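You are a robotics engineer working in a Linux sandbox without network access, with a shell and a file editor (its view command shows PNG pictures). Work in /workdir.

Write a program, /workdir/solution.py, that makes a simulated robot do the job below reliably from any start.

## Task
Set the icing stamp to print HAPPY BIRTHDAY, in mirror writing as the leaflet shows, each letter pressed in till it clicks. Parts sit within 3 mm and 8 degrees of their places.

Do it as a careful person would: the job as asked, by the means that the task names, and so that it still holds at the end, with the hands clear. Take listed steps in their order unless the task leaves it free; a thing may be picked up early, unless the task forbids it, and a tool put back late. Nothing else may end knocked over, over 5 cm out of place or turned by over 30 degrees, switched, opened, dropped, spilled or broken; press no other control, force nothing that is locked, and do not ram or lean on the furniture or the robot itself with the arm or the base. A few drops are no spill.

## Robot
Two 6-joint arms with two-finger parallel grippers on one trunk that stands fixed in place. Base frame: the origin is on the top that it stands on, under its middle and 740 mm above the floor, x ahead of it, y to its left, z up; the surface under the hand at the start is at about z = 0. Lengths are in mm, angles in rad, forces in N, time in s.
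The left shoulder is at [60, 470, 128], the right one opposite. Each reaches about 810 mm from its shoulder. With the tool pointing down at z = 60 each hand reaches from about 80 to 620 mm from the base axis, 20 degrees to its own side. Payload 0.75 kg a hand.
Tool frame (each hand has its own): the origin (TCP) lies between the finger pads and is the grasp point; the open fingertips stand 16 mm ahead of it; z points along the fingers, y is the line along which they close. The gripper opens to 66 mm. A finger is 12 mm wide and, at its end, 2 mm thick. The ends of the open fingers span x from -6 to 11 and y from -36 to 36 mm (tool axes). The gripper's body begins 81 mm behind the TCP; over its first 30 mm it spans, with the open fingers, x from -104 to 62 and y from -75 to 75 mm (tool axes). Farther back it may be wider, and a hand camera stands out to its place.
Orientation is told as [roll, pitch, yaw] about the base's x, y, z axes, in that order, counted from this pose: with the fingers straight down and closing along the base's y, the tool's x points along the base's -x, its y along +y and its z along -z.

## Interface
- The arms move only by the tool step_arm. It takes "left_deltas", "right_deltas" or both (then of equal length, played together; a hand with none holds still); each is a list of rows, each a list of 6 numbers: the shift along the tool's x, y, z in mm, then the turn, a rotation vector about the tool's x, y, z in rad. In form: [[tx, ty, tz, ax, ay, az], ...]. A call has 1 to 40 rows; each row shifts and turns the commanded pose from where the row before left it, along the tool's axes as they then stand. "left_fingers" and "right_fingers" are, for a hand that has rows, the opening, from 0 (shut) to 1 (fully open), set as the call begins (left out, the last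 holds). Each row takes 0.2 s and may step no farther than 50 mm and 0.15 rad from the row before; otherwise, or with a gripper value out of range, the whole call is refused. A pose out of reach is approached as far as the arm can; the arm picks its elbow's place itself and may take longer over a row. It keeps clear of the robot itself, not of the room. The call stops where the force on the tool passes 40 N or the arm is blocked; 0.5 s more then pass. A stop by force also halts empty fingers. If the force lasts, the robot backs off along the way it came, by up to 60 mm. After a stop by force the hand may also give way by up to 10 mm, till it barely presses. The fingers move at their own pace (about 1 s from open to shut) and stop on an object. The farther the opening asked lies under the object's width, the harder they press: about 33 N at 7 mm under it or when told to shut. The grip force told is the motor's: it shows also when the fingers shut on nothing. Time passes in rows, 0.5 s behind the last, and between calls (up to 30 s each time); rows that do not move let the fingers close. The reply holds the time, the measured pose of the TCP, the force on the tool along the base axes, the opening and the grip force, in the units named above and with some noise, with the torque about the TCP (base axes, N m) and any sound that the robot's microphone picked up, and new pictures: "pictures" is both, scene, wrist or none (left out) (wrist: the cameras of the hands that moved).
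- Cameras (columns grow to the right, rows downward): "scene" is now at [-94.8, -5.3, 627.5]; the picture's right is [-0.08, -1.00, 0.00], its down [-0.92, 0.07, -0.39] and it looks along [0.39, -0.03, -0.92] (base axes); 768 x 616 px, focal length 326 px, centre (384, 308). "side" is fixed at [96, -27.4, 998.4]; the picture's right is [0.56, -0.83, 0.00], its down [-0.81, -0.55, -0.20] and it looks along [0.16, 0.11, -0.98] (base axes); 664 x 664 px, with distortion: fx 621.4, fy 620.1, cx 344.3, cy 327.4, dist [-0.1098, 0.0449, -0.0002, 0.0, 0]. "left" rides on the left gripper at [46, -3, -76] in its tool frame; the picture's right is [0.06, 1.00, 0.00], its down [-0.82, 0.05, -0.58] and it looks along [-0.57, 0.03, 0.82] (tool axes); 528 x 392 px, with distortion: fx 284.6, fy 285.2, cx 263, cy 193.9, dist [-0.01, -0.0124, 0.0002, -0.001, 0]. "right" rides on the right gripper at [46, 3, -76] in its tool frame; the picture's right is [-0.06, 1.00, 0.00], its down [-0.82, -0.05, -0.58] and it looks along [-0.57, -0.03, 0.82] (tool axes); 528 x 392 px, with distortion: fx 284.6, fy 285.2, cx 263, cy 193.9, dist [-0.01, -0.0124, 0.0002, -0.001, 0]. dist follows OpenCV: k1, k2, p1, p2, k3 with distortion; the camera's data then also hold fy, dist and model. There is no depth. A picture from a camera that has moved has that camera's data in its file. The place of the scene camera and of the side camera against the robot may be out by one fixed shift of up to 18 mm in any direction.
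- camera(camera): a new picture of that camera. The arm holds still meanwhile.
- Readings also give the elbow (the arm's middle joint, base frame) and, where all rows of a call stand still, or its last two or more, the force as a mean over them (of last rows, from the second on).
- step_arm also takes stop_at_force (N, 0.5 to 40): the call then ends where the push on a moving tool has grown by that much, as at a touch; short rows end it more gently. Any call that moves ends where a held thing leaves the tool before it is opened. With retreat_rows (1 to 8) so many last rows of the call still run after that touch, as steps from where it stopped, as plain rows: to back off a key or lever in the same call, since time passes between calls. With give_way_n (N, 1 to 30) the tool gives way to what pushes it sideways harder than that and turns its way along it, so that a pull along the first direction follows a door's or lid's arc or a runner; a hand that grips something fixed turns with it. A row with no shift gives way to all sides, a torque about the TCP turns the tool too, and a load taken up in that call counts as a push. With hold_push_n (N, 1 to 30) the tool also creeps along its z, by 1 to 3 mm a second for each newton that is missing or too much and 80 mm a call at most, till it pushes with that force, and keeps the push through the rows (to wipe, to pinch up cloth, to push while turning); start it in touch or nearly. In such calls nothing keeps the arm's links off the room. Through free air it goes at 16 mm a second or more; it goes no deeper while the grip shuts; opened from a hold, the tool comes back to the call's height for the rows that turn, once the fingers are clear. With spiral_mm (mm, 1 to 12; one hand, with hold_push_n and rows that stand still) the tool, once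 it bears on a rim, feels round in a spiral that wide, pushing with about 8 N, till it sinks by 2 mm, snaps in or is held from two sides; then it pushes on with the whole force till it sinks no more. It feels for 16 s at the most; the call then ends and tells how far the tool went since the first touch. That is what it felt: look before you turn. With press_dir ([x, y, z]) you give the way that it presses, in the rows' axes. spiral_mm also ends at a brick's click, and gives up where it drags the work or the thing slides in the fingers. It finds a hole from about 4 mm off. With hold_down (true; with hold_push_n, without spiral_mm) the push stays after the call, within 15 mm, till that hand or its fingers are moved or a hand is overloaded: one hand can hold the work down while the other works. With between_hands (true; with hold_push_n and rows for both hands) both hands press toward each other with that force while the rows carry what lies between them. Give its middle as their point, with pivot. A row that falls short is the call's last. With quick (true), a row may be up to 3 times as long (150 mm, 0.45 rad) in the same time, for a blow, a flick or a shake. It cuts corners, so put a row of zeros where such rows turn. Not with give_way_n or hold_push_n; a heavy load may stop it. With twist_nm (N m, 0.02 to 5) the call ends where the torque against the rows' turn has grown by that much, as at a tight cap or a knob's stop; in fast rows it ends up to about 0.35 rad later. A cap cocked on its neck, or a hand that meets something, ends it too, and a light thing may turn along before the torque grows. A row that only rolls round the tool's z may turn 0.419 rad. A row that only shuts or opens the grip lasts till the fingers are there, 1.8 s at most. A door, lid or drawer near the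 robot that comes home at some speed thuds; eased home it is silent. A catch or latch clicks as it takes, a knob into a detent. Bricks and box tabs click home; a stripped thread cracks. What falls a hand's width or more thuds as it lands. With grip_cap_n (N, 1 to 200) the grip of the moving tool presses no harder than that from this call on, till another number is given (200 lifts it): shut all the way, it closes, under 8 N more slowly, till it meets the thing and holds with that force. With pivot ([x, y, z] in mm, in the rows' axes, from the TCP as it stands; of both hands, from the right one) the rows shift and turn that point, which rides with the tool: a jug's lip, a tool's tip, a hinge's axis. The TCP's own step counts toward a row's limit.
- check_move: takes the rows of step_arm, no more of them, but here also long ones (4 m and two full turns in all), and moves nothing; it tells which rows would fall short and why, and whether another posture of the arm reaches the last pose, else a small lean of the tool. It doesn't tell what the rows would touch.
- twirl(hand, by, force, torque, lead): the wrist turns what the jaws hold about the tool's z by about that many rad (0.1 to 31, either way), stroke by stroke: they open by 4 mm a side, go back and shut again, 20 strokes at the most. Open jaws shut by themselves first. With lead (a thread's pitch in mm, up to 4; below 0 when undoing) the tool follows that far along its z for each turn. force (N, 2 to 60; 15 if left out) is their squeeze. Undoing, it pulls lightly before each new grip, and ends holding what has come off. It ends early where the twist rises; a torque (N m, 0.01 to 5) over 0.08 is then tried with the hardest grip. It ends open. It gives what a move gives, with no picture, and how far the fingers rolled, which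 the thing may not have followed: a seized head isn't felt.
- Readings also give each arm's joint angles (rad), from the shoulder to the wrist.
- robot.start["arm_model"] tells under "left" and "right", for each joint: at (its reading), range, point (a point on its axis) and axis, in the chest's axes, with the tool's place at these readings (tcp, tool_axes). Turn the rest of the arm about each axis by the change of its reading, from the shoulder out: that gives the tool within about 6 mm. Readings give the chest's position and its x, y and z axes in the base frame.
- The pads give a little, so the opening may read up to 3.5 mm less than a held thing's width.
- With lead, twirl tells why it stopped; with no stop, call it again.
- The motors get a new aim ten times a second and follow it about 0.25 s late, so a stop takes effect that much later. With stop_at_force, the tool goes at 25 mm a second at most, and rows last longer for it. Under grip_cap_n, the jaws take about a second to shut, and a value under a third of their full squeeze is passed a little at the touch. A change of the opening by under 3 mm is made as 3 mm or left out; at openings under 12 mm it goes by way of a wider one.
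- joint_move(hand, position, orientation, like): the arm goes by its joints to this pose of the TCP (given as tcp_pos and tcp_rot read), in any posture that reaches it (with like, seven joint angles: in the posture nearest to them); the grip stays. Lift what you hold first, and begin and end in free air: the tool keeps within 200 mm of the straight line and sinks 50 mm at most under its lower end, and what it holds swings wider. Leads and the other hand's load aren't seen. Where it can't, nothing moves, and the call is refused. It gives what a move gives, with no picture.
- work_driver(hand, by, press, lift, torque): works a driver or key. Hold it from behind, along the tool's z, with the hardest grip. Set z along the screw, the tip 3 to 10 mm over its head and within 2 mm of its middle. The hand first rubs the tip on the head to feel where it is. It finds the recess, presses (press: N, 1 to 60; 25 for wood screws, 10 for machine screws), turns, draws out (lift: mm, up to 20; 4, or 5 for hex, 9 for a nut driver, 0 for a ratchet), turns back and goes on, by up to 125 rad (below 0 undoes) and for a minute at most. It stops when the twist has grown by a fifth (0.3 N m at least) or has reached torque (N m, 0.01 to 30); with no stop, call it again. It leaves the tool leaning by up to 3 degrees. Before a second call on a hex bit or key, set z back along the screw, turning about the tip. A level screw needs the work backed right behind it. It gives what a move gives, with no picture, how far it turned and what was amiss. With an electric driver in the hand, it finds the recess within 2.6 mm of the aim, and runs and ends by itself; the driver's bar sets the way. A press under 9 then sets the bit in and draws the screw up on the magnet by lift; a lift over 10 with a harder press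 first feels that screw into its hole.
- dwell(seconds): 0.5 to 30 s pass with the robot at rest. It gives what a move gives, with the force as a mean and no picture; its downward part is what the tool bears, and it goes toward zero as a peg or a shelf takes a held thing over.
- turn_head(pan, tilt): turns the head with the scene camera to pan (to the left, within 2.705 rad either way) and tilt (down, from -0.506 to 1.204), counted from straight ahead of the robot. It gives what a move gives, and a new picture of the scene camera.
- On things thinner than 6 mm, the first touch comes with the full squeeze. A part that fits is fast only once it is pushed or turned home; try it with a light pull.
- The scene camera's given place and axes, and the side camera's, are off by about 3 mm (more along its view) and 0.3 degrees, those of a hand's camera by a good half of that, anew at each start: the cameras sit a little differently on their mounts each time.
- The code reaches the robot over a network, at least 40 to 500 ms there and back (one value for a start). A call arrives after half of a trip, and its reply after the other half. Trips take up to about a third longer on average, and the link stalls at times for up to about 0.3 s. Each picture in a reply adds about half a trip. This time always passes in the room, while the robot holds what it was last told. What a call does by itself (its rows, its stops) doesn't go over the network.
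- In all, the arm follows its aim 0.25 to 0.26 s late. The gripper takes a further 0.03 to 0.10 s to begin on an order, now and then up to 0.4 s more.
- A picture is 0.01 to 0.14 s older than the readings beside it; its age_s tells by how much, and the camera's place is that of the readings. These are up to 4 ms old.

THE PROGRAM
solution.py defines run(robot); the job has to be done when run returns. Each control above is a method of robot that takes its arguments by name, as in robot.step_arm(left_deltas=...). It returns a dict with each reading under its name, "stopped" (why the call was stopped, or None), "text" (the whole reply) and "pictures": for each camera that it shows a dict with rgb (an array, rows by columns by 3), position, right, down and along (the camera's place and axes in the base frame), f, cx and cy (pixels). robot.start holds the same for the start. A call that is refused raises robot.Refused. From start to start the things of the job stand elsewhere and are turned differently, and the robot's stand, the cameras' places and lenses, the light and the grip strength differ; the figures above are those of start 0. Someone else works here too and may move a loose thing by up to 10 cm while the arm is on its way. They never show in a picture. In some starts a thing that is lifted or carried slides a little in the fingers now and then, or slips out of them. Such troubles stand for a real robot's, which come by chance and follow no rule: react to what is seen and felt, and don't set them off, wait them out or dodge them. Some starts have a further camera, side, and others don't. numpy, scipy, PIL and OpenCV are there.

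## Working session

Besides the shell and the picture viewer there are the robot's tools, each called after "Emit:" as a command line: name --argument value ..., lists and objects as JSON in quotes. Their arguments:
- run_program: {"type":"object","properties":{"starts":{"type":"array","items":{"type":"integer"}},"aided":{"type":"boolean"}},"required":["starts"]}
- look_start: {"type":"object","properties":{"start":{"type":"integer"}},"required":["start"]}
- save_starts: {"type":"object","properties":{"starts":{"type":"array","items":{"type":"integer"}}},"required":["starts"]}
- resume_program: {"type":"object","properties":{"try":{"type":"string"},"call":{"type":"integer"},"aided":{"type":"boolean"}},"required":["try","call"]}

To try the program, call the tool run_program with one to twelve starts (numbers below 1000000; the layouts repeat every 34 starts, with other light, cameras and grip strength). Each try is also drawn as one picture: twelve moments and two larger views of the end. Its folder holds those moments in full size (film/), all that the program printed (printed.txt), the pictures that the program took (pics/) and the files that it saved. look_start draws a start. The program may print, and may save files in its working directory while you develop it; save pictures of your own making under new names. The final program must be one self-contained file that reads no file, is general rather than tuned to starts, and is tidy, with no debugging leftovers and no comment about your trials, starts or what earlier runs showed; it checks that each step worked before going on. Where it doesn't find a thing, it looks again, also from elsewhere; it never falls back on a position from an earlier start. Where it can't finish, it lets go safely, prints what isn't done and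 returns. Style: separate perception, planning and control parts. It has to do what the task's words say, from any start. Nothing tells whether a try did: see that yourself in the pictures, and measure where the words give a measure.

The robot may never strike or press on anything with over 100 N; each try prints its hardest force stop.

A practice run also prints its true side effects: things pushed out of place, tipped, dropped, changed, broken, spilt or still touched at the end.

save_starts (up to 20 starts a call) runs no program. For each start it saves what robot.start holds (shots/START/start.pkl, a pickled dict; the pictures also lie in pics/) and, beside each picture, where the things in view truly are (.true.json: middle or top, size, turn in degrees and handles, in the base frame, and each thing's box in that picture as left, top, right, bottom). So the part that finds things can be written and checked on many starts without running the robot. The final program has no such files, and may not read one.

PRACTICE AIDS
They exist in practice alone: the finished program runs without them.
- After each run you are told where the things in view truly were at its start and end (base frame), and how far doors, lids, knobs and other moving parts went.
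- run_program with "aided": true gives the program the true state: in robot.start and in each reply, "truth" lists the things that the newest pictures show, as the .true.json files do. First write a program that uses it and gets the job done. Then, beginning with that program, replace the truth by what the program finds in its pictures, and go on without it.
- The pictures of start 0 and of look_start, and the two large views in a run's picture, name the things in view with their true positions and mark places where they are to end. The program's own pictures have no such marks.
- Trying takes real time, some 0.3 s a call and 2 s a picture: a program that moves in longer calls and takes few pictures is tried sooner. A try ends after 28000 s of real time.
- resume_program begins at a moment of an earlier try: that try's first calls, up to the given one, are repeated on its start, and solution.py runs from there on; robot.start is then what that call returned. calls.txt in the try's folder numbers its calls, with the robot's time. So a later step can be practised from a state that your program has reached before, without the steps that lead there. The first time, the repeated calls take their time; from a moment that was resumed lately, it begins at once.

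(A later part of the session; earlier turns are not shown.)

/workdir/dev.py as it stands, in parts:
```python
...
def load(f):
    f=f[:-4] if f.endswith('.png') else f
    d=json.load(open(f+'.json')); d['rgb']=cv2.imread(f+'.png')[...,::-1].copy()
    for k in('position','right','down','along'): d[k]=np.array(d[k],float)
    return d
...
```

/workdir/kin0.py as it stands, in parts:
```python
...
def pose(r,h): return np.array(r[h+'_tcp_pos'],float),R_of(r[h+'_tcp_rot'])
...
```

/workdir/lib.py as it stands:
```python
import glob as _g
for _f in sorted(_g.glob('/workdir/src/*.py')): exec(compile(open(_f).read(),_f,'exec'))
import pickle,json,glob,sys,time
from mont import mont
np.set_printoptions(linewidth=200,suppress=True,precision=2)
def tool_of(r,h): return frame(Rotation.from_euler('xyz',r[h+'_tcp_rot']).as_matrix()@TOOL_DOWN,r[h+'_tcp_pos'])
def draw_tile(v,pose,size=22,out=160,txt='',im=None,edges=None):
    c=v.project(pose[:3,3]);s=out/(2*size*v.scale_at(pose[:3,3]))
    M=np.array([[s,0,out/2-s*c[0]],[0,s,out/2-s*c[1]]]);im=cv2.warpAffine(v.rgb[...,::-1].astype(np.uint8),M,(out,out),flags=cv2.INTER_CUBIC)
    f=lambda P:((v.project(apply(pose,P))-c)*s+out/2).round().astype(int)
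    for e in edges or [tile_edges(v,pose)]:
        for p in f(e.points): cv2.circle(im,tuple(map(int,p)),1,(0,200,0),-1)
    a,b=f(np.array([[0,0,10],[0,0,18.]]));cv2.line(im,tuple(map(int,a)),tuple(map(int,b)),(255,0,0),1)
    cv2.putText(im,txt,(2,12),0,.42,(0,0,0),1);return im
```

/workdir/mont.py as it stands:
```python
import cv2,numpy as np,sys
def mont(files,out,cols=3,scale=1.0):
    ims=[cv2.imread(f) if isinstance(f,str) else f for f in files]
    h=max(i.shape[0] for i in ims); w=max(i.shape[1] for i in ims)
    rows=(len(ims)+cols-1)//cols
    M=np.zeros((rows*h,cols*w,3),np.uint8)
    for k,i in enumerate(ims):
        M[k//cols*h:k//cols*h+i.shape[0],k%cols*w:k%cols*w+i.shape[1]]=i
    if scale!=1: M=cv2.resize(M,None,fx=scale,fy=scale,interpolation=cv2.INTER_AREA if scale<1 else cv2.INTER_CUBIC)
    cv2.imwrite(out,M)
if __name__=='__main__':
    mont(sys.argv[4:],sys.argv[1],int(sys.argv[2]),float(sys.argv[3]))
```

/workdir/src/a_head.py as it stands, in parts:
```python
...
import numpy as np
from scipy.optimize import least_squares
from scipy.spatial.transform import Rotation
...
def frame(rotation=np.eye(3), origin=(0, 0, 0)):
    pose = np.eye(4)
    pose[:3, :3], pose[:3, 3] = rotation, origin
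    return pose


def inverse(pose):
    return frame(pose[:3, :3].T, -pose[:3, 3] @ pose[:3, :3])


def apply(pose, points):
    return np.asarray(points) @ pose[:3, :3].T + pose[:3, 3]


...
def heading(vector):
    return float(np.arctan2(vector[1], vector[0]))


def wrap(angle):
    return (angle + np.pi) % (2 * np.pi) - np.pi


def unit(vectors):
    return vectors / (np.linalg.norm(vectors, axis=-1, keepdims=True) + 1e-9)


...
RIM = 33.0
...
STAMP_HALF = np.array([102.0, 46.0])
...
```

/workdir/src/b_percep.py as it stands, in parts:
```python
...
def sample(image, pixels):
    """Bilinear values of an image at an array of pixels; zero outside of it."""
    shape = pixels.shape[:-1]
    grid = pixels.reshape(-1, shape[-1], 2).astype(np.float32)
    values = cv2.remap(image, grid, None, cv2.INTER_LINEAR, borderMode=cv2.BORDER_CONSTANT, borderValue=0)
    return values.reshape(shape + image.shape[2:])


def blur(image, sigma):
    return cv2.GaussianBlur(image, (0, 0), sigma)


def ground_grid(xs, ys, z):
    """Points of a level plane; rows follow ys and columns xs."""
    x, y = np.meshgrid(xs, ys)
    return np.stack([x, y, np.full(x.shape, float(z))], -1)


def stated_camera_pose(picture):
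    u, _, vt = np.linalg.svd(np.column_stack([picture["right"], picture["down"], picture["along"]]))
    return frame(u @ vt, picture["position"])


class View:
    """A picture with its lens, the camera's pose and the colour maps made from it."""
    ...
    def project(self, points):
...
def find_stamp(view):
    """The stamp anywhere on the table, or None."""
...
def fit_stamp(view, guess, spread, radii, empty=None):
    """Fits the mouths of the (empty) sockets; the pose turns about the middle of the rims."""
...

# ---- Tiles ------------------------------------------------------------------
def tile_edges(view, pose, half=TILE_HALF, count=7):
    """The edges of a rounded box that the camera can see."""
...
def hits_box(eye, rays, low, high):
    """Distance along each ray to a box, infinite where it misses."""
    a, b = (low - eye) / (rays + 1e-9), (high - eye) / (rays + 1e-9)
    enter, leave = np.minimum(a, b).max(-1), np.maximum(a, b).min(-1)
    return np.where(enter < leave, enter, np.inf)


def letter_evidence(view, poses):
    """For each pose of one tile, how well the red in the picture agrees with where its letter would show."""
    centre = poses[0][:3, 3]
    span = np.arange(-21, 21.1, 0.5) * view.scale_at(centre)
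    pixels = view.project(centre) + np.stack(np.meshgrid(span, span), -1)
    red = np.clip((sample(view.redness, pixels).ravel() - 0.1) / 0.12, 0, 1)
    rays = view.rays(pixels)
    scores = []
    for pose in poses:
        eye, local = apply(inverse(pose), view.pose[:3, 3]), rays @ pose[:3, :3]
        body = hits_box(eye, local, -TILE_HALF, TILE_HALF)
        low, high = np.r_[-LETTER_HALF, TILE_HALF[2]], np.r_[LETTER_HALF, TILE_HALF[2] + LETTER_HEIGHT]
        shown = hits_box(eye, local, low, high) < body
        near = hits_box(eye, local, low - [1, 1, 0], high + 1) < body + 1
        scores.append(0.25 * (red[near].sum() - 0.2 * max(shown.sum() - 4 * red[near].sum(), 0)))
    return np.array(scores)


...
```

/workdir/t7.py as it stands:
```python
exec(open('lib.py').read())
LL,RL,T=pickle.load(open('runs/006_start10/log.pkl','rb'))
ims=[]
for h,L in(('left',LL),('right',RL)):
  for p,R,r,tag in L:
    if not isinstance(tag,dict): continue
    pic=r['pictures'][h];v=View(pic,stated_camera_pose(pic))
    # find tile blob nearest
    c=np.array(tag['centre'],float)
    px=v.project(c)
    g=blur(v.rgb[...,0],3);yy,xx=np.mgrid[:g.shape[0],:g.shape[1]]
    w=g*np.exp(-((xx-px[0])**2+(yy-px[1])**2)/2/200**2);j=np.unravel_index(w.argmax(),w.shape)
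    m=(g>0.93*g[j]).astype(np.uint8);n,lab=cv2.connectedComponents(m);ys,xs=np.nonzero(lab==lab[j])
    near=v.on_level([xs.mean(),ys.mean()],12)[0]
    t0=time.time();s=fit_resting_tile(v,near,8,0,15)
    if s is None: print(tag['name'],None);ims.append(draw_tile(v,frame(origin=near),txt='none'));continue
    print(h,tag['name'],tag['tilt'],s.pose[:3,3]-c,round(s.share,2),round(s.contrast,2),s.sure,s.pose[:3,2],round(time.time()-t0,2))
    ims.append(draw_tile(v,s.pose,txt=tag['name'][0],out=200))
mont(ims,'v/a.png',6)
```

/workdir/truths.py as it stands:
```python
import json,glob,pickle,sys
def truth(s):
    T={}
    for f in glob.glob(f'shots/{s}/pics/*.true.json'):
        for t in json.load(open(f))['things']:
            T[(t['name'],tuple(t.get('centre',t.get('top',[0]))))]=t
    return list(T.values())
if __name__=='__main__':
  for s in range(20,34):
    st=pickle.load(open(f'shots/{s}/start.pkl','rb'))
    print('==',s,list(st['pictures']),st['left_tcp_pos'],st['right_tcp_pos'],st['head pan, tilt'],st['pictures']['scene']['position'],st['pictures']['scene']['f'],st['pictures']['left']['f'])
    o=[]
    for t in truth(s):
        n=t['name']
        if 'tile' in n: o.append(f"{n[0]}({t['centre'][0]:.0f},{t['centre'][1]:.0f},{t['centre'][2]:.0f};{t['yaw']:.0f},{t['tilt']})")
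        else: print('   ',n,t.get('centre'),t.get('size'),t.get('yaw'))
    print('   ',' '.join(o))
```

View /workdir/v/a.png

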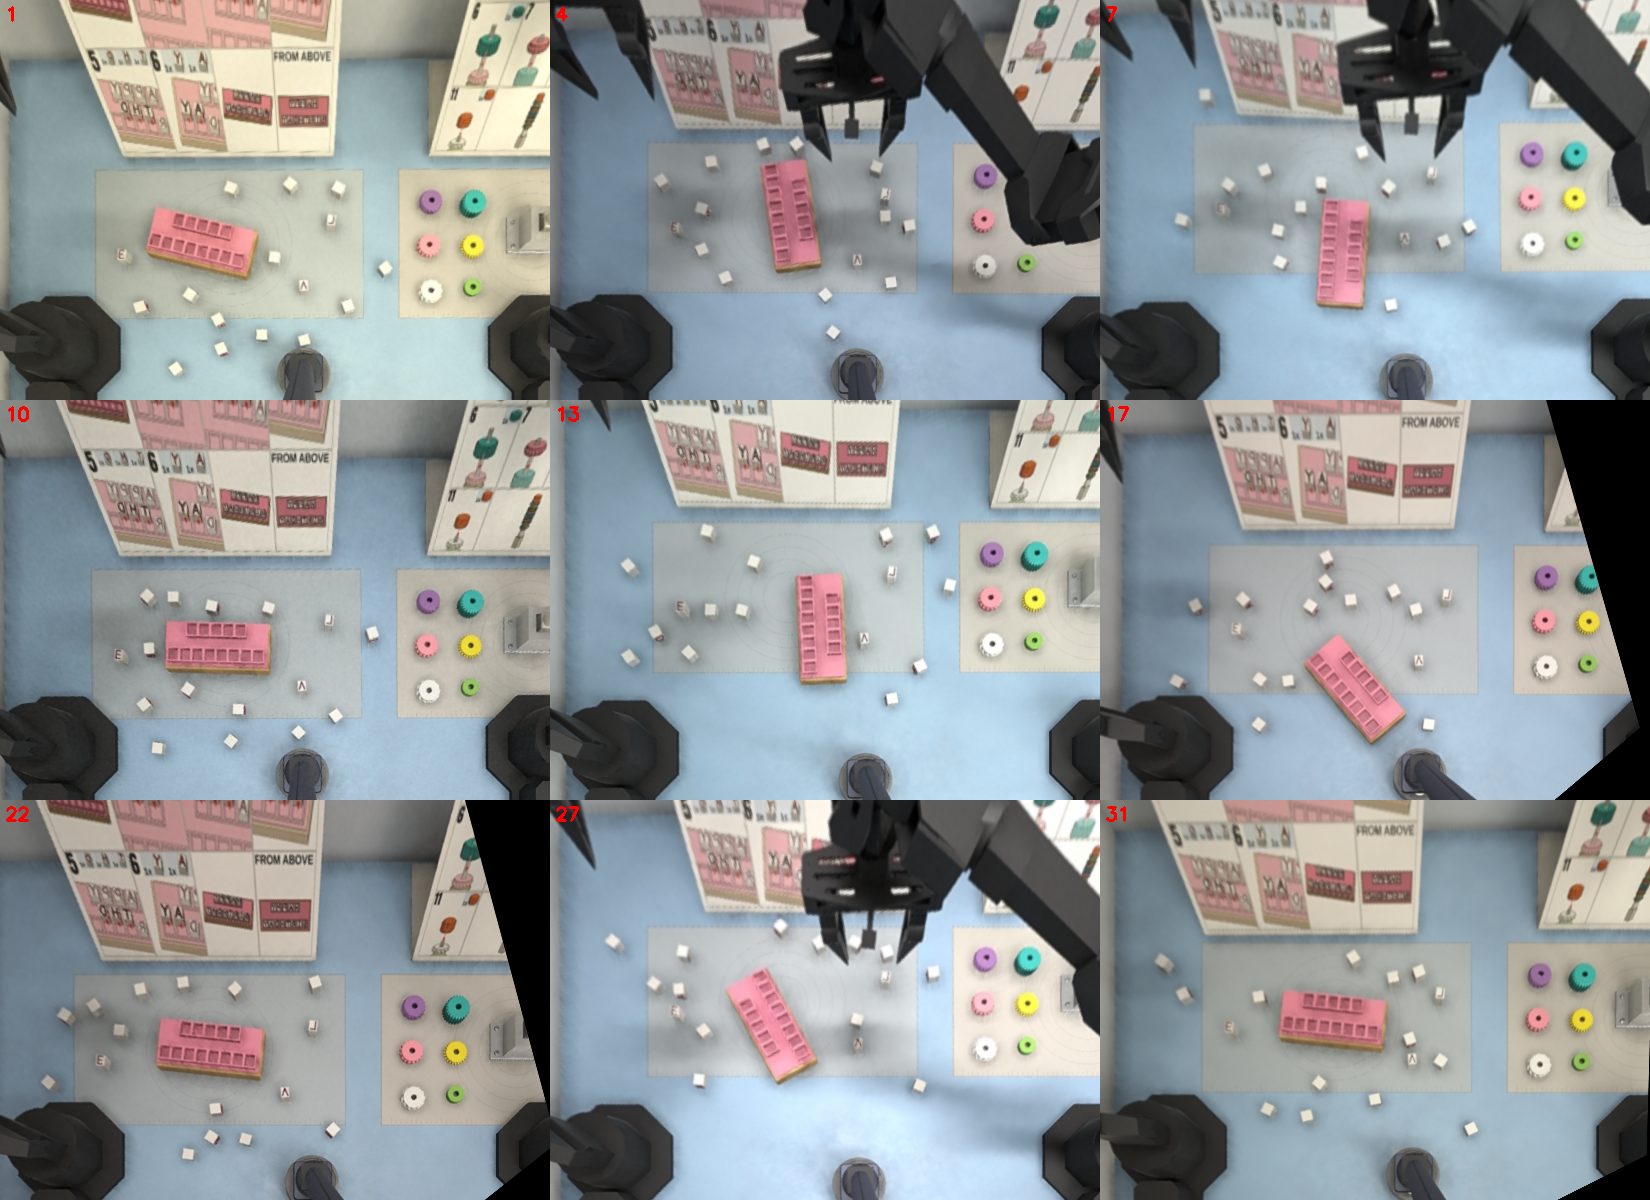

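```bash
cd /workdir && python - <<'EOF'
s=open('src/b_percep.py').read()
s=s.replace('''    red = np.clip((sample(view.redness, pixels).ravel() - 0.1) / 0.12, 0, 1)
''','''    plain = np.median(sample(view.redness, pixels[34:51, 34:51]).clip(None, 0.06))
    red = np.clip((sample(view.redness, pixels).ravel() - plain - 0.03) / 0.1, 0, 1)
''')
s=s.replace('''# ---- Tiles ------------------------------------------------------------------
''','''# ---- The table as a whole ---------------------------------------------------
def find_leaflets(view):
    """Foot lines (x, lowest y, highest y) of the boards that stand at the back of the table."""
    xs, ys = np.arange(350.0, 620.0, 2), np.arange(-520.0, 620.0, 2)
    tones = np.log(sample(view.rgb, view.project(ground_grid(xs, ys, 0))) + 10)
    steps = tones[:, 8:] - tones[:, :-8]
    rise = np.minimum(steps[..., 0], steps[..., 0] - steps[..., 2])
    foot = median_filter(rise, (21, 1)) > 0.13
    foot &= np.cumsum(foot, 1) < 8
    count, labels = cv2.connectedComponents(foot.astype(np.uint8))
    lines = []
    for label in range(1, count):
        rows, columns = np.nonzero(labels == label)
        if np.ptp(ys[rows]) > 60:
            lines.append((float(np.median(xs[columns + 4])), ys[rows].min(), ys[rows].max()))
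    return lines


def find_tile_spots(view):
    """Middles (x, y) of the small white things on the table."""
    step, level = 1.5, 14.0
    xs, ys = np.arange(-60.0, 680.0, step), np.arange(-290.0, 640.0, step)
    pixels = view.project(ground_grid(xs, ys, level))
    tones = np.log(sample(view.rgb, pixels) + 10)
    lit = sample(view.lit, pixels) > 0.5
    white = 1.3 * tones[..., 0] - 0.3 * tones[..., 2] + 1.5 * np.clip(sample(view.redness, pixels) - 0.06, 0, 0.2)
    closed = cv2.morphologyEx(white, cv2.MORPH_CLOSE, np.ones((5, 5)))
    disc = cv2.getStructuringElement(cv2.MORPH_ELLIPSE, (23, 23))
    relief = cv2.morphologyEx(blur(closed, 1), cv2.MORPH_TOPHAT, disc) * lit
    strength = cv2.erode(relief, cv2.getStructuringElement(cv2.MORPH_ELLIPSE, (7, 7)))
    core = (strength > 0.09) & (strength > 0.5 * cv2.dilate(strength, np.ones((13, 13))))
    count, labels, stats, middles = cv2.connectedComponentsWithStats(core.astype(np.uint8))
    spots = []
    for label in range(1, count):
        width, height, area = stats[label, 2:5] * [step, step, step ** 2]
        red, green, blue = tones[labels == label].mean(0)
        if 25 < area < 520 and max(width, height) < 32 and red > np.log(0.55 * view.white) and abs(red - green) < 0.3:
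            spots.append([xs[0], ys[0]] + middles[label] * step)
    return spots


# ---- Tiles ------------------------------------------------------------------
''')
open('src/b_percep.py','w').write(s)
s=open('src/a_head.py').read()
s=s.replace("from scipy.optimize","from scipy.ndimage import median_filter\nfrom scipy.optimize")
open('src/a_head.py','w').write(s)
EOF
cat > t9.py <<'EOF'
exec(open('lib.py').read())
ims=[]
for s in range(34):
    st=pickle.load(open(f'shots/{s}/start.pkl','rb'))
    p=st['pictures']['scene'];v=View(p,stated_camera_pose(p))
    T=json.load(open(f'shots/{s}/pics/000_scene.true.json'))['things']
    t=[t for t in T if t['name']=='icing stamp'][0]
    S=find_stamp(v);v.pose[:3,3]-=S[:3,3]-[*t['centre'][:2],0];S=frame(S[:3,:3],[*t['centre'][:2],0])
    t0=time.time();L=find_leaflets(v);sp=find_tile_spots(v);dt=time.time()-t0
    def hidden(q):
        eye=v.pose[:3,3]
        if q[1]<-205: return True
        if np.isfinite(hits_box(apply(inverse(S),eye),unit(np.r_[q,14]-eye)@S[:3,:3],np.r_[-STAMP_HALF-3,0],np.r_[STAMP_HALF+3,RIM+2])): return True
        for x,a,b in L:
            f=(x-eye[0])/(q[0]-eye[0]);y=eye[1]+(q[1]-eye[1])*f
            if q[0]>x-12 and a-10<y<b+10: return True
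        return False
    sp=np.array([q for q in sp if not hidden(q)])
    tt=[t for t in T if 'tile' in t['name']];P=np.array([t['centre'][:2] for t in tt])
    d=np.linalg.norm(P[:,None]-sp[None],axis=2)
    print(s,round(dt,2),[(int(x),int(a),int(b)) for x,a,b in L],len(tt),'maxerr',d.min(1)[d.min(1)<15].max().round(1),'missed',[(t['name'][0],t['centre'][:2]) for t,k in zip(tt,d.min(1)) if k>15],'extra',sp[d.min(0)>15].round().tolist())
EOF
python t9.py; python t7.py | cut -c1-100 | grep -c True
```

```text
0 0.1 [(498, -42, 22), (494, 118, 346)] 15 maxerr 8.3 missed [] extra [[298.0, -195.0], [624.0, -139.0], [291.0, 356.0]]
1 0.09 [(448, -520, -376), (448, -330, -260), (446, -66, 372)] 13 maxerr 7.4 missed [] extra [[168.0, -203.0], [309.0, -59.0], [179.0, -3.0], [237.0, 357.0], [619.0, 591.0]]
2 0.09 [(496, -330, -262), (498, -66, 370)] 15 maxerr 8.3 missed [] extra [[214.0, -205.0], [301.0, -205.0], [289.0, 358.0], [-26.0, 607.0]]
3 0.08 [(448, -476, -322), (450, -278, -210), (452, 0, 434)] 13 maxerr 6.3 missed [] extra [[125.0, -196.0], [342.0, -151.0], [311.0, -7.0], [181.0, 49.0], [242.0, 410.0]]
4 0.09 [(494, -506, -418), (496, 106, 368)] 15 maxerr 4.8 missed [] extra [[298.0, -196.0], [561.0, -131.0], [174.0, -18.0], [53.0, 34.0], [627.0, 73.0], [430.0, 76.0], [664.0, 89.0], [625.0, 99.0], [449.0, 97.0], [291.0, 352.0]]
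5 0.08 [(548, -326, -258), (546, -64, 366)] 13 maxerr 2.8 missed [] extra [[348.0, -199.0], [409.0, -56.0], [280.0, -1.0], [343.0, 356.0]]
6 0.08 [(552, -334, -264), (540, -82, 248)] 15 maxerr 9.7 missed [('b', [595.0, -128.0])] extra [[579.0, 283.0], [581.0, 304.0], [584.0, 330.0], [339.0, 359.0], [626.0, 383.0]]
7 0.09 [(550, -320, -254), (532, 94, 338)] 15 maxerr 8.5 missed [] extra [[652.0, -197.0], [350.0, -198.0], [440.0, -196.0], [477.0, -106.0], [551.0, -24.0], [548.0, -2.0], [-49.0, 37.0], [338.0, 354.0]]
8 0.08 [(446, -520, -372), (446, -326, -260), (496, -36, 48), (432, 152, 380)] 13 maxerr 4.6 missed [] extra [[340.0, -203.0], [253.0, -201.0], [309.0, -56.0], [469.0, -50.0], [180.0, -2.0], [478.0, 63.0], [123.0, 84.0], [125.0, 158.0], [632.0, 170.0], [239.0, 355.0]]
9 0.1 [(554, -520, -322), (554, -278, -208), (552, -12, 424)] 13 maxerr 9.2 missed [] extra [[224.0, -195.0], [442.0, -153.0], [354.0, -153.0], [413.0, -6.0], [221.0, 9.0], [282.0, 49.0], [342.0, 411.0]]
10 0.09 [(446, -520, -362), (446, -318, -252), (446, -60, 370)] 13 maxerr 2.8 missed [] extra [[342.0, -197.0], [309.0, -53.0], [180.0, -0.0], [240.0, 355.0]]
11 0.09 [(494, -322, -254), (496, 64, 368)] 15 maxerr 4.4 missed [] extra [[445.0, -108.0], [630.0, 36.0], [666.0, 43.0], [290.0, 356.0]]
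12 0.08 [(546, -520, -364), (546, -320, -252), (538, -68, 360)] 13 maxerr 2.4 missed [] extra [[352.0, -196.0], [409.0, -53.0], [281.0, 1.0], [-47.0, 44.0], [338.0, 354.0]]
13 0.08 [(548, -520, -366), (548, -322, -254), (548, -54, 378)] 13 maxerr 4.1 missed [] extra [[352.0, -198.0], [439.0, -198.0], [410.0, -54.0], [280.0, -0.0], [337.0, 355.0]]
14 0.08 [(498, -328, -258), (496, 78, 370)] 15 maxerr 7.0 missed [] extra [[392.0, -202.0], [300.0, -201.0], [172.0, -198.0], [549.0, -74.0], [545.0, -19.0], [288.0, 356.0]]
15 0.08 [(552, -520, -376), (552, -332, -262), (534, -58, 210)] 13 maxerr 11.3 missed [] extra [[412.0, -59.0], [224.0, -30.0], [283.0, -4.0], [586.0, 264.0], [606.0, 297.0], [576.0, 305.0], [609.0, 319.0], [579.0, 327.0], [583.0, 351.0], [343.0, 358.0], [584.0, 378.0], [583.0, 621.0]]
16 0.08 [(500, -520, -376), (500, -332, -264), (504, -86, 352)] 13 maxerr 8.7 missed [] extra [[360.0, -59.0], [229.0, -4.0], [290.0, 360.0]]
17 0.08 [(494, -324, -256), (498, -74, 356)] 13 maxerr 2.2 missed [] extra [[300.0, -197.0], [358.0, -55.0], [-39.0, -3.0], [229.0, -1.0], [175.0, 219.0], [291.0, 355.0]]
18 0.08 [(552, -520, -376), (552, -330, -262), (554, -78, 356)] 13 maxerr 5.0 missed [] extra [[352.0, -203.0], [439.0, -202.0], [412.0, -58.0], [280.0, -3.0], [338.0, 355.0]]
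19 0.09 [(548, -520, -416), (552, 130, 436)] 15 maxerr 7.8 missed [] extra [[439.0, -199.0], [606.0, -161.0], [435.0, -61.0], [490.0, -36.0], [675.0, 75.0], [676.0, 100.0], [341.0, 409.0], [248.0, 638.0]]
20 0.08 [(504, -520, -374), (504, -330, -260), (504, -88, 350)] 13 maxerr 6.7 missed [] extra [[306.0, -203.0], [393.0, -203.0], [176.0, -55.0], [362.0, -58.0], [231.0, -3.0], [288.0, 360.0]]
21 0.08 [(544, -520, -366), (546, -322, -254), (534, -52, 378)] 13 maxerr 3.7 missed [] extra [[349.0, -200.0], [436.0, -198.0], [409.0, -55.0], [280.0, -1.0], [222.0, 187.0], [341.0, 357.0], [-60.0, 562.0]]
22 0.09 [(448, -394, -316), (448, -274, -206), (448, -12, 422)] 13 maxerr 3.3 missed [] extra [[124.0, -189.0], [254.0, -149.0], [345.0, -149.0], [309.0, -5.0], [179.0, 50.0], [240.0, 408.0]]
23 0.08 [(500, -520, -376), (500, -332, -262), (506, -82, 352)] 13 maxerr 4.6 missed [] extra [[390.0, -204.0], [303.0, -203.0], [360.0, -59.0], [229.0, -3.0], [174.0, 66.0], [292.0, 356.0], [616.0, 609.0]]
24 0.08 [(498, -506, -376), (500, -330, -262), (498, -66, 372)] 13 maxerr 5.7 missed [] extra [[299.0, -202.0], [362.0, -58.0], [229.0, -3.0], [290.0, 359.0]]
25 0.08 [(496, -520, -378), (498, -330, -262), (498, -66, 372)] 13 maxerr 6.8 missed [] extra [[302.0, -204.0], [359.0, -58.0], [227.0, -3.0], [290.0, 358.0], [173.0, 403.0], [574.0, 618.0]]
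26 0.09 [(548, -324, -256), (546, -62, 368), (368, 144, 206)] 15 maxerr 5.2 missed [('p', [496.0, 250.0])] extra [[262.0, -200.0], [441.0, -200.0], [-50.0, 42.0], [338.0, 352.0]]
27 0.08 [(550, 108, 308)] 15 maxerr 7.7 missed [('p', [476.0, 4.0])] extra [[262.0, -198.0], [451.0, -107.0], [578.0, -84.0], [638.0, 16.0], [576.0, 16.0], [-47.0, 44.0], [342.0, 352.0]]
28 0.09 [(492, -520, -368), (494, -322, -256), (500, -68, 364)] 13 maxerr 4.0 missed [] extra [[297.0, -197.0], [359.0, -56.0], [229.0, -0.0], [290.0, 355.0]]
29 0.09 [(500, -320, -254), (498, -60, 42), (496, 72, 368)] 15 maxerr 8.9 missed [] extra [[176.0, -196.0], [289.0, 357.0]]
30 0.09 [(498, -330, -262), (484, -68, 30), (480, 60, 362)] 15 maxerr 8.5 missed [] extra [[299.0, -204.0], [170.0, -200.0], [444.0, 14.0], [291.0, 359.0]]
31 0.09 [(498, -496, -378), (500, -332, -264), (488, -16, 424)] 13 maxerr 8.2 missed [] extra [[303.0, -205.0], [359.0, -60.0], [228.0, -4.0], [290.0, 358.0]]
32 0.1 [(494, -480, -372), (496, -326, -260), (496, -52, 24), (502, 54, 382)] 15 maxerr 7.2 missed [] extra [[290.0, 357.0]]
33 0.1 [(548, -520, -354), (552, 128, 428)] 15 maxerr 5.6 missed [] extra [[438.0, -199.0], [438.0, -154.0], [349.0, -151.0], [581.0, -149.0], [540.0, 9.0], [494.0, 29.0], [539.0, 38.0], [225.0, 352.0], [341.0, 407.0]]
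17
```

```bash
cd /workdir && python - <<'EOF'
s=open('src/b_percep.py').read()
a=s.index('def find_tile_spots');b=s.index('# ---- Tiles ---')
s=s[:a]+'''def find_tile_spots(view):
    """Middles (x, y) of the small white things on the table."""
    step, level = 1.5, 14.0
    xs, ys = np.arange(-30.0, 680.0, step), np.arange(-290.0, 600.0, step)
    pixels = view.project(ground_grid(xs, ys, level))
    pale = np.log(sample(view.rgb, pixels).min(2) + 10)
    pale = blur(cv2.morphologyEx(pale, cv2.MORPH_CLOSE, cv2.getStructuringElement(cv2.MORPH_ELLIPSE, (7, 7))), 2)
    turns = np.linspace(0, 2 * np.pi, 24, endpoint=False)
    ring = np.c_[np.cos(turns), np.sin(turns)] * 22 / step
    peaks = (pale >= cv2.dilate(pale, np.ones((15, 15)))) & (pale > np.log(0.5 * view.white))
    spots = []
    for row, column in zip(*np.nonzero(peaks)):
        around = np.percentile(sample(pale, ring + [column, row]), 80)
        if pale[row, column] - around < 0.05:
            continue
        top, left = max(row - 16, 0), max(column - 16, 0)
        patch = pale[top:row + 17, left:column + 17] > (pale[row, column] + around) / 2
        labels = cv2.connectedComponents(patch.astype(np.uint8))[1]
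        rows, columns = np.nonzero(labels == labels[row - top, column - left])
        spot = np.array([xs[0], ys[0]]) + step * np.array([left + columns.mean(), top + rows.mean()])
        fits = 90 < len(rows) * step ** 2 < 800 and max(np.ptp(rows), np.ptp(columns)) * step < 40
        if fits and all(np.linalg.norm(spot - other) > 14 for other in spots):
            spots.append(spot)
    return spots


'''+s[b:]
open('src/b_percep.py','w').write(s)
EOF
cat > t9.py <<'EOF'
exec(open('lib.py').read())
from truths import truth
ims=[]
for s in range(34):
    st=pickle.load(open(f'shots/{s}/start.pkl','rb'))
    p=st['pictures']['scene'];v=View(p,stated_camera_pose(p))
    T=truth(s)
    t=[t for t in T if t['name']=='icing stamp'][0]
    S=find_stamp(v);f=fit_stamp(v,S,[.004,.004,.02,5,5,8],(2,1.5,1.5));S=f.pose;sh=S[:3,3]-[*t['centre'][:2],0]
    dy=wrap(heading(S[:3,0])-t['yaw']*DEG)/DEG
    v.pose[:3,3]-=sh;S=frame(S[:3,:3],[*t['centre'][:2],0])
    t0=time.time();L=find_leaflets(v);sp=find_tile_spots(v);dt=time.time()-t0
    def hidden(q):
        eye=v.pose[:3,3]
        if np.isfinite(hits_box(apply(inverse(S),eye),unit(np.r_[q,14]-eye)@S[:3,:3],np.r_[-STAMP_HALF-3,0],np.r_[STAMP_HALF+3,RIM+2])): return True
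        for x,a,b in L:
            f=(x-eye[0])/(q[0]-eye[0]);y=eye[1]+(q[1]-eye[1])*f
            if q[0]>x-12 and a-10<y<b+10: return True
        return False
    sp=np.array([q for q in sp if not hidden(q)])
    tt=[t for t in T if 'tile' in t['name']];P=np.array([t['centre'][:2] for t in tt])
    d=np.linalg.norm(P[:,None]-sp[None],axis=2)
    print(s,sh.round(),round(dy,1),f.matched,len(tt),'maxerr',d.min(1)[d.min(1)<15].max().round(1),'missed',[(t['name'][0],t['centre'][:2]) for t,k in zip(tt,d.min(1)) if k>15],'extra',sp[d.min(0)>15].round().astype(int).tolist())
EOF
python t9.py
```

```text
0 [-9. -9. -1.] 0.1 235 15 maxerr 8.5 missed [] extra [[494, -259], [230, -251], [606, -137], [292, 354], [677, 549], [-18, 594], [635, 591]]
1 [ 5. 13. -4.] 0.5 231 13 maxerr 2.3 missed [] extra [[311, -54], [181, -1], [239, 355], [-18, 594], [519, 591]]
2 [-4. -7. -3.] 0.1 229 15 maxerr 5.3 missed [] extra [[596, -285], [291, 354], [-22, 582], [-19, 596], [666, 593]]
3 [ -7. -12.  -6.] -0.2 255 13 maxerr 3.2 missed [] extra [[291, -278], [310, -4], [182, 51], [-3, 82], [242, 405]]
4 [4. 6. 1.] 0.1 250 15 maxerr 6.4 missed [] extra [[378, -278], [639, -259], [229, -251], [170, -193], [54, 33], [570, 55], [627, 71], [426, 74], [667, 111], [623, 103], [446, 142], [293, 352], [-19, 595], [39, 592]]
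5 [ 9. -7.  2.] 0.1 234 13 maxerr 3.0 missed [] extra [[667, -256], [411, -55], [282, -1], [344, 353], [-11, 594], [52, 593], [660, 593]]
6 [14.  3. -2.] 0.2 234 15 maxerr 10.3 missed [('b', [595.0, -128.0])] extra [[278, -254], [-19, 40], [604, 284], [527, 329], [674, 328], [339, 357], [-22, 574], [-15, 595], [657, 591]]
7 [-6. 12.  2.] 0.0 240 15 maxerr 9.1 missed [] extra [[660, -68], [537, 12], [227, 28], [651, 45], [338, 354], [-18, 594], [653, 593]]
8 [  3. -10. -10.] 0.4 234 13 maxerr 2.5 missed [] extra [[311, -54], [181, -2], [674, 80], [239, 355], [-18, 595]]
9 [10.  5. -3.] -0.0 220 13 maxerr 4.6 missed [] extra [[392, -277], [414, -4], [283, 49]]
10 [ 3. 17.  0.] 0.4 235 13 maxerr 2.9 missed [] extra [[573, -251], [311, -53], [181, 0], [239, 356], [-14, 594], [28, 592]]
11 [-1. 15.  0.] -0.4 231 15 maxerr 5.7 missed [] extra [[226, -251], [579, -87], [637, -78], [519, -50], [-24, 28], [627, 55], [289, 357], [-25, 566], [-19, 597]]
12 [ 5.  7. -2.] 0.3 247 13 maxerr 3.1 missed [] extra [[663, -285], [667, -254], [410, -53], [283, 1], [338, 356], [-18, 594], [631, 592]]
13 [-5. -7.  2.] 0.4 254 13 maxerr 3.4 missed [] extra [[667, -254], [412, -54], [282, -2], [-15, 594]]
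14 [ -4. -15.  -9.] 0.4 251 15 maxerr 7.7 missed [] extra [[578, -282], [230, -253], [624, -249], [654, -84], [523, -54], [-19, 42], [287, 352], [677, 524], [-19, 596]]
15 [-3.  4. -5.] 0.3 232 13 maxerr 4.1 missed [] extra [[658, -285], [665, -258], [412, -55], [282, -1], [531, 248], [601, 312], [569, 324], [341, 354], [524, 349], [674, 405], [-18, 594], [667, 592]]
16 [10. -0. -3.] -0.3 235 13 maxerr 3.9 missed [] extra [[179, -275], [360, -55], [231, 0], [291, 357], [-18, 594]]
17 [  3. -15.  -1.] -0.6 255 13 maxerr 3.6 missed [] extra [[361, -55], [232, -1], [175, 219], [293, 353], [671, 578], [-14, 594], [573, 593]]
18 [ 2.  3. -9.] 0.8 232 13 maxerr 4.2 missed [] extra [[413, -55], [282, -2], [341, 351], [-13, 593], [660, 593]]
19 [ 6. -3. -9.] 0.0 235 15 maxerr 9.6 missed [] extra [[391, -276], [539, -212], [587, -52], [572, 51], [92, 75], [342, 404], [-26, 585], [28, 589]]
20 [-3. -2. -4.] 1.0 232 13 maxerr 4.3 missed [] extra [[363, -55], [232, -2], [288, 356], [-18, 594], [666, 592]]
21 [3. 8. 1.] 0.4 247 13 maxerr 3.9 missed [] extra [[412, -54], [282, -2], [342, 354]]
22 [-11.  -0.   5.] -0.2 235 13 maxerr 3.1 missed [] extra [[292, -278], [311, -3], [181, 50], [-3, 83], [240, 405], [32, 589]]
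23 [-12.  -1.  -7.] 0.4 255 13 maxerr 4.2 missed [] extra [[362, -56], [231, -2], [293, 353], [-18, 594]]
24 [ 9. 12. -7.] 0.0 250 13 maxerr 4.5 missed [] extra [[364, -55], [232, -1], [-23, 26], [291, 355], [-18, 594], [41, 593], [639, 591]]
25 [ 7. -9. -3.] -0.2 235 13 maxerr 3.4 missed [] extra [[359, -55], [230, -1], [291, 353], [173, 397], [-17, 594], [37, 593]]
26 [4. 8. 1.] 0.5 225 15 maxerr 6.5 missed [] extra [[650, -284], [340, 349], [-20, 568], [-18, 594]]
27 [-14.   5.   1.] -0.1 253 15 maxerr 9.1 missed [('v', [277.0, 0.0])] extra [[544, -263], [439, -103], [578, -83], [574, 23], [636, 25], [673, 73], [670, 99], [343, 354], [668, 594]]
28 [6. 8. 3.] -0.7 233 13 maxerr 4.4 missed [] extra [[678, -123], [360, -54], [231, 0], [291, 353], [-18, 595], [36, 593], [641, 592]]
29 [10.  1. -0.] 0.3 255 15 maxerr 9.5 missed [] extra [[235, -251], [592, -249], [174, -195], [290, 355], [-18, 594]]
30 [ 3.  6. -5.] 0.1 235 15 maxerr 7.6 missed [] extra [[229, -253], [170, -194], [-18, 42], [292, 355], [-19, 572], [-18, 596]]
31 [ 7. -2. -1.] -0.2 235 13 maxerr 3.4 missed [] extra [[630, -255], [361, -55], [230, -1], [-16, 595]]
32 [10.  9. -7.] -0.3 235 15 maxerr 7.3 missed [] extra [[227, -252], [168, -193], [-23, 31], [291, 354], [-18, 595]]
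33 [  8.   2. -10.] 0.0 255 15 maxerr 8.3 missed [] extra [[648, -282], [538, 23], [583, 50], [344, 403], [25, 591]]
```

```bash
cd /workdir && sed -e 's/spots.append(spot)/spots.append(spot);STR.append((spot,pale[row,column]-around,len(rows)*step**2))/' src/b_percep.py > /tmp/bp.py && sed -e "s#^from truths.*#from truths import truth;STR=[];exec(open('/tmp/bp.py').read())#" -e "s/^    print(s,sh.*/    A=[(np.linalg.norm(P-q,axis=1).min(),k,a,q) for q,k,a in STR if not hidden(q) and q[1]<560 and q[0]>10 and q[0]<610 and q[1]>-230];STR.clear();print(s,'weak true',sorted([(round(k,2),int(a)) for d,k,a,q in A if d<15])[:2],'far',[(q.round().tolist(),(q-P[np.linalg.norm(P-q,axis=1).argmin()]).round().tolist()) for d,k,a,q in A if 5.5<d<15],'other',[(int(q[0]),int(q[1]),round(float(k),2),int(a)) for d,k,a,q in A if d>15])/" t9.py > t9b.py && python t9b.py | sed 's/np.float32//g'
```

```text
0 weak true [((0.19), 153), ((0.19), 204)] far [([362.0, -52.0], [8.0, 2.0]), ([445.0, -24.0], [4.0, 7.0])] other [(606, -136, 0.08, 499), (292, 353, 0.13, 101)]
1 weak true [((0.18), 297), ((0.2), 285)] far [] other [(310, -53, 0.16, 171), (181, -1, 0.12, 231), (238, 355, 0.19, 209)]
2 weak true [((0.16), 247), ((0.21), 204)] far [] other [(291, 354, 0.15, 204)]
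3 weak true [((0.2), 297), ((0.2), 301)] far [] other [(310, -3, 0.19, 162), (181, 50, 0.13, 211), (242, 405, 0.14, 96)]
4 weak true [((0.17), 207), ((0.22), 306)] far [([360.0, -55.0], [6.0, -1.0])] other [(170, -193, 0.06, 114), (53, 33, 0.06, 128), (570, 55, 0.95, 128), (426, 73, 0.07, 389), (446, 141, 0.09, 623), (293, 351, 0.16, 141)]
5 weak true [((0.24), 308), ((0.27), 326)] far [] other [(411, -55, 0.22, 216), (281, -1, 0.17, 229), (344, 353, 0.16, 121)]
6 weak true [((0.08), 146), ((0.17), 288)] far [([414.0, -55.0], [10.0, -1.0])] other [(604, 283, 0.14, 254), (526, 329, 0.12, 537), (338, 357, 0.07, 207)]
7 weak true [((0.1), 202), ((0.19), 189)] far [([413.0, -54.0], [9.0, 0.0]), ([284.0, -2.0], [7.0, -2.0])] other [(536, 12, 0.07, 472), (227, 27, 0.06, 488), (338, 354, 0.15, 157)]
8 weak true [((0.24), 330), ((0.26), 333)] far [] other [(311, -53, 0.18, 141), (180, -1, 0.13, 209), (239, 354, 0.16, 186)]
9 weak true [((0.22), 310), ((0.23), 319)] far [] other [(413, -3, 0.19, 164), (283, 49, 0.15, 200)]
10 weak true [((0.24), 312), ((0.25), 312)] far [] other [(310, -53, 0.22, 200), (181, 0, 0.21, 227), (239, 355, 0.2, 222)]
11 weak true [((0.1), 225), ((0.18), 180)] far [([360.0, -55.0], [6.0, -1.0])] other [(578, -86, 1.17, 283), (518, -50, 0.16, 643), (289, 356, 0.14, 146)]
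12 weak true [((0.24), 319), ((0.26), 319)] far [] other [(410, -53, 0.29, 211), (282, 0, 0.19, 236), (338, 355, 0.25, 270)]
13 weak true [((0.2), 328), ((0.25), 326)] far [] other [(411, -54, 0.22, 234), (281, -1, 0.12, 189)]
14 weak true [((0.07), 200), ((0.19), 186)] far [([362.0, -55.0], [8.0, -1.0])] other [(522, -54, 0.09, 409), (287, 352, 0.13, 249)]
15 weak true [((0.28), 360), ((0.29), 357)] far [] other [(412, -54, 0.24, 202), (282, 0, 0.23, 279), (530, 247, 0.07, 362), (600, 312, 0.12, 148), (568, 324, 0.07, 112), (340, 354, 0.25, 231), (523, 349, 0.12, 585)]
16 weak true [((0.2), 267), ((0.3), 321)] far [] other [(360, -54, 0.28, 207), (230, 0, 0.2, 225), (290, 356, 0.2, 191)]
17 weak true [((0.21), 292), ((0.21), 308)] far [] other [(361, -55, 0.18, 155), (231, -1, 0.16, 204), (174, 219, 0.06, 312), (292, 353, 0.19, 168)]
18 weak true [((0.22), 308), ((0.25), 335)] far [] other [(412, -55, 0.23, 198), (281, -1, 0.19, 227), (341, 351, 0.08, 101)]
19 weak true [((0.07), 171), ((0.13), 126)] far [([321.0, -12.0], [5.0, -3.0]), ([414.0, -3.0], [10.0, 1.0])] other [(538, -212, 0.17, 191), (587, -51, 1.22, 225), (571, 51, 0.94, 279), (91, 75, 0.05, 459), (341, 404, 0.18, 135)]
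20 weak true [((0.17), 303), ((0.25), 317)] far [] other [(362, -54, 0.21, 200), (232, -1, 0.22, 243), (287, 356, 0.22, 225)]
21 weak true [((0.19), 285), ((0.21), 317)] far [] other [(412, -54, 0.16, 130), (281, -1, 0.13, 218), (342, 353, 0.12, 112)]
22 weak true [((0.15), 261), ((0.22), 315)] far [] other [(310, -3, 0.2, 162), (180, 50, 0.17, 195), (240, 404, 0.23, 186)]
23 weak true [((0.24), 330), ((0.25), 315)] far [] other [(362, -56, 0.22, 198), (230, -1, 0.19, 247), (293, 353, 0.14, 110)]
24 weak true [((0.2), 297), ((0.21), 306)] far [] other [(363, -55, 0.15, 123), (232, -1, 0.11, 189), (290, 355, 0.13, 117)]
25 weak true [((0.13), 330), ((0.16), 333)] far [] other [(359, -55, 0.14, 236), (230, 0, 0.11, 270), (291, 353, 0.21, 211), (173, 397, 0.06, 220)]
26 weak true [((0.16), 297), ((0.16), 317)] far [([410.0, -55.0], [6.0, -1.0])] other [(340, 349, 0.13, 135)]
27 weak true [((0.12), 249), ((0.16), 315)] far [([413.0, -53.0], [9.0, 1.0]), ([481.0, 7.0], [5.0, 3.0])] other [(438, -102, 0.06, 506), (577, -82, 1.44, 411), (574, 22, 1.03, 306), (342, 353, 0.14, 126)]
28 weak true [((0.11), 227), ((0.2), 303)] far [] other [(360, -54, 0.19, 164), (230, 0, 0.13, 209), (290, 352, 0.14, 130)]
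29 weak true [((0.22), 189), ((0.23), 211)] far [([363.0, -54.0], [9.0, 0.0])] other [(174, -195, 0.07, 229), (289, 355, 0.15, 132)]
30 weak true [((0.18), 193), ((0.18), 247)] far [([362.0, -55.0], [8.0, -1.0])] other [(170, -194, 0.05, 148), (291, 354, 0.21, 162)]
31 weak true [((0.22), 303), ((0.22), 317)] far [] other [(361, -55, 0.18, 157), (229, -1, 0.21, 231)]
32 weak true [((0.11), 245), ((0.13), 229)] far [([361.0, -53.0], [7.0, 1.0])] other [(167, -193, 0.06, 191), (291, 354, 0.18, 146)]
33 weak true [((0.23), 348), ((0.24), 195)] far [([412.0, -6.0], [8.0, -2.0])] other [(537, 22, 0.38, 249), (582, 49, 0.87, 249), (343, 403, 0.14, 117)]
```

```bash
cd /workdir && python - <<'EOF'
s=open('src/b_percep.py').read()
s=s.replace('''    pale = np.log(sample(view.rgb, pixels).min(2) + 10)
    pale = blur(cv2.morphologyEx(pale, cv2.MORPH_CLOSE, cv2.getStructuringElement(cv2.MORPH_ELLIPSE, (7, 7))), 2)
''','''    colours = np.log(sample(view.rgb, pixels) + 10)
    letters = cv2.morphologyEx(np.maximum(colours[..., 0] - colours[..., 1], 0), cv2.MORPH_TOPHAT, disc(17))
    pale = blur(cv2.morphologyEx(colours.min(2) + 1.8 * np.maximum(letters - 0.03, 0), cv2.MORPH_CLOSE, disc(5)), 2)
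''').replace("around < 0.05","around < 0.07").replace("fits = 90 <","fits = 60 <").replace('''def ground_grid(''','''def disc(size):
    return cv2.getStructuringElement(cv2.MORPH_ELLIPSE, (size, size))


def ground_grid(''')
open('src/b_percep.py','w').write(s)
EOF
sed -e 's/spots.append(spot)/spots.append(spot);STR.append((spot,pale[row,column]-around,len(rows)*step**2))/' src/b_percep.py > /tmp/bp.py; python t9b.py | sed 's/np.float32//g' | cut -c1-260 | awk 'NR%2==1'
```

```text
0 weak true [((0.19), 189), ((0.21), 148)] far [([362.0, -52.0], [8.0, 2.0]), ([445.0, -23.0], [4.0, 8.0])] other [(606, -136, 0.08, 504), (291, 355, 0.19, 162)]
2 weak true [((0.14), 272), ((0.21), 207)] far [] other [(291, 354, 0.16, 213)]
4 weak true [((0.17), 191), ((0.23), 218)] far [([360.0, -55.0], [6.0, -1.0])] other [(581, -39, 1.14, 225), (569, 57, 0.96, 168), (425, 73, 0.07, 432), (441, 148, 0.09, 396), (293, 352, 0.18, 148)]
6 weak true [((0.08), 108), ((0.17), 290)] far [([415.0, -54.0], [11.0, 0.0])] other [(604, 282, 0.09, 270), (574, 301, 0.1, 96), (577, 323, 0.12, 119), (339, 357, 0.1, 189)]
8 weak true [((0.24), 335), ((0.26), 333)] far [] other [(311, -53, 0.18, 144), (180, -1, 0.13, 213), (506, 111, 0.17, 175), (239, 355, 0.18, 175)]
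10 weak true [((0.24), 312), ((0.25), 310)] far [] other [(310, -53, 0.22, 186), (181, 0, 0.18, 238), (239, 356, 0.25, 218)]
12 weak true [((0.24), 319), ((0.26), 317)] far [] other [(410, -53, 0.29, 198), (282, 0, 0.15, 240), (338, 356, 0.28, 261)]
14 weak true [((0.2), 337), ((0.21), 177)] far [([361.0, -55.0], [7.0, -1.0])] other [(535, -55, 0.32, 596), (288, 354, 0.17, 231)]
16 weak true [((0.2), 263), ((0.3), 335)] far [] other [(360, -54, 0.28, 202), (231, 0, 0.18, 252), (290, 356, 0.2, 184)]
18 weak true [((0.22), 319), ((0.25), 319)] far [] other [(412, -55, 0.24, 202), (282, -2, 0.16, 252), (340, 352, 0.12, 114)]
20 weak true [((0.17), 297), ((0.25), 315)] far [] other [(362, -54, 0.22, 204), (232, -1, 0.19, 263), (288, 356, 0.24, 213)]
22 weak true [((0.14), 258), ((0.22), 315)] far [] other [(310, -4, 0.22, 175), (180, 50, 0.22, 200), (240, 406, 0.26, 207)]
24 weak true [((0.21), 301), ((0.21), 303)] far [] other [(363, -55, 0.15, 137), (232, -1, 0.11, 216), (291, 356, 0.17, 135)]
26 weak true [((0.16), 294), ((0.16), 317)] far [] other [(340, 351, 0.16, 166)]
28 weak true [((0.11), 227), ((0.2), 310)] far [] other [(359, -54, 0.18, 175), (230, 0, 0.1, 200), (291, 353, 0.18, 144)]
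30 weak true [((0.17), 229), ((0.19), 184)] far [([361.0, -55.0], [7.0, -1.0])] other [(291, 355, 0.24, 171)]
32 weak true [((0.11), 245), ((0.14), 222)] far [([361.0, -53.0], [7.0, 1.0])] other [(291, 354, 0.19, 164)]
```

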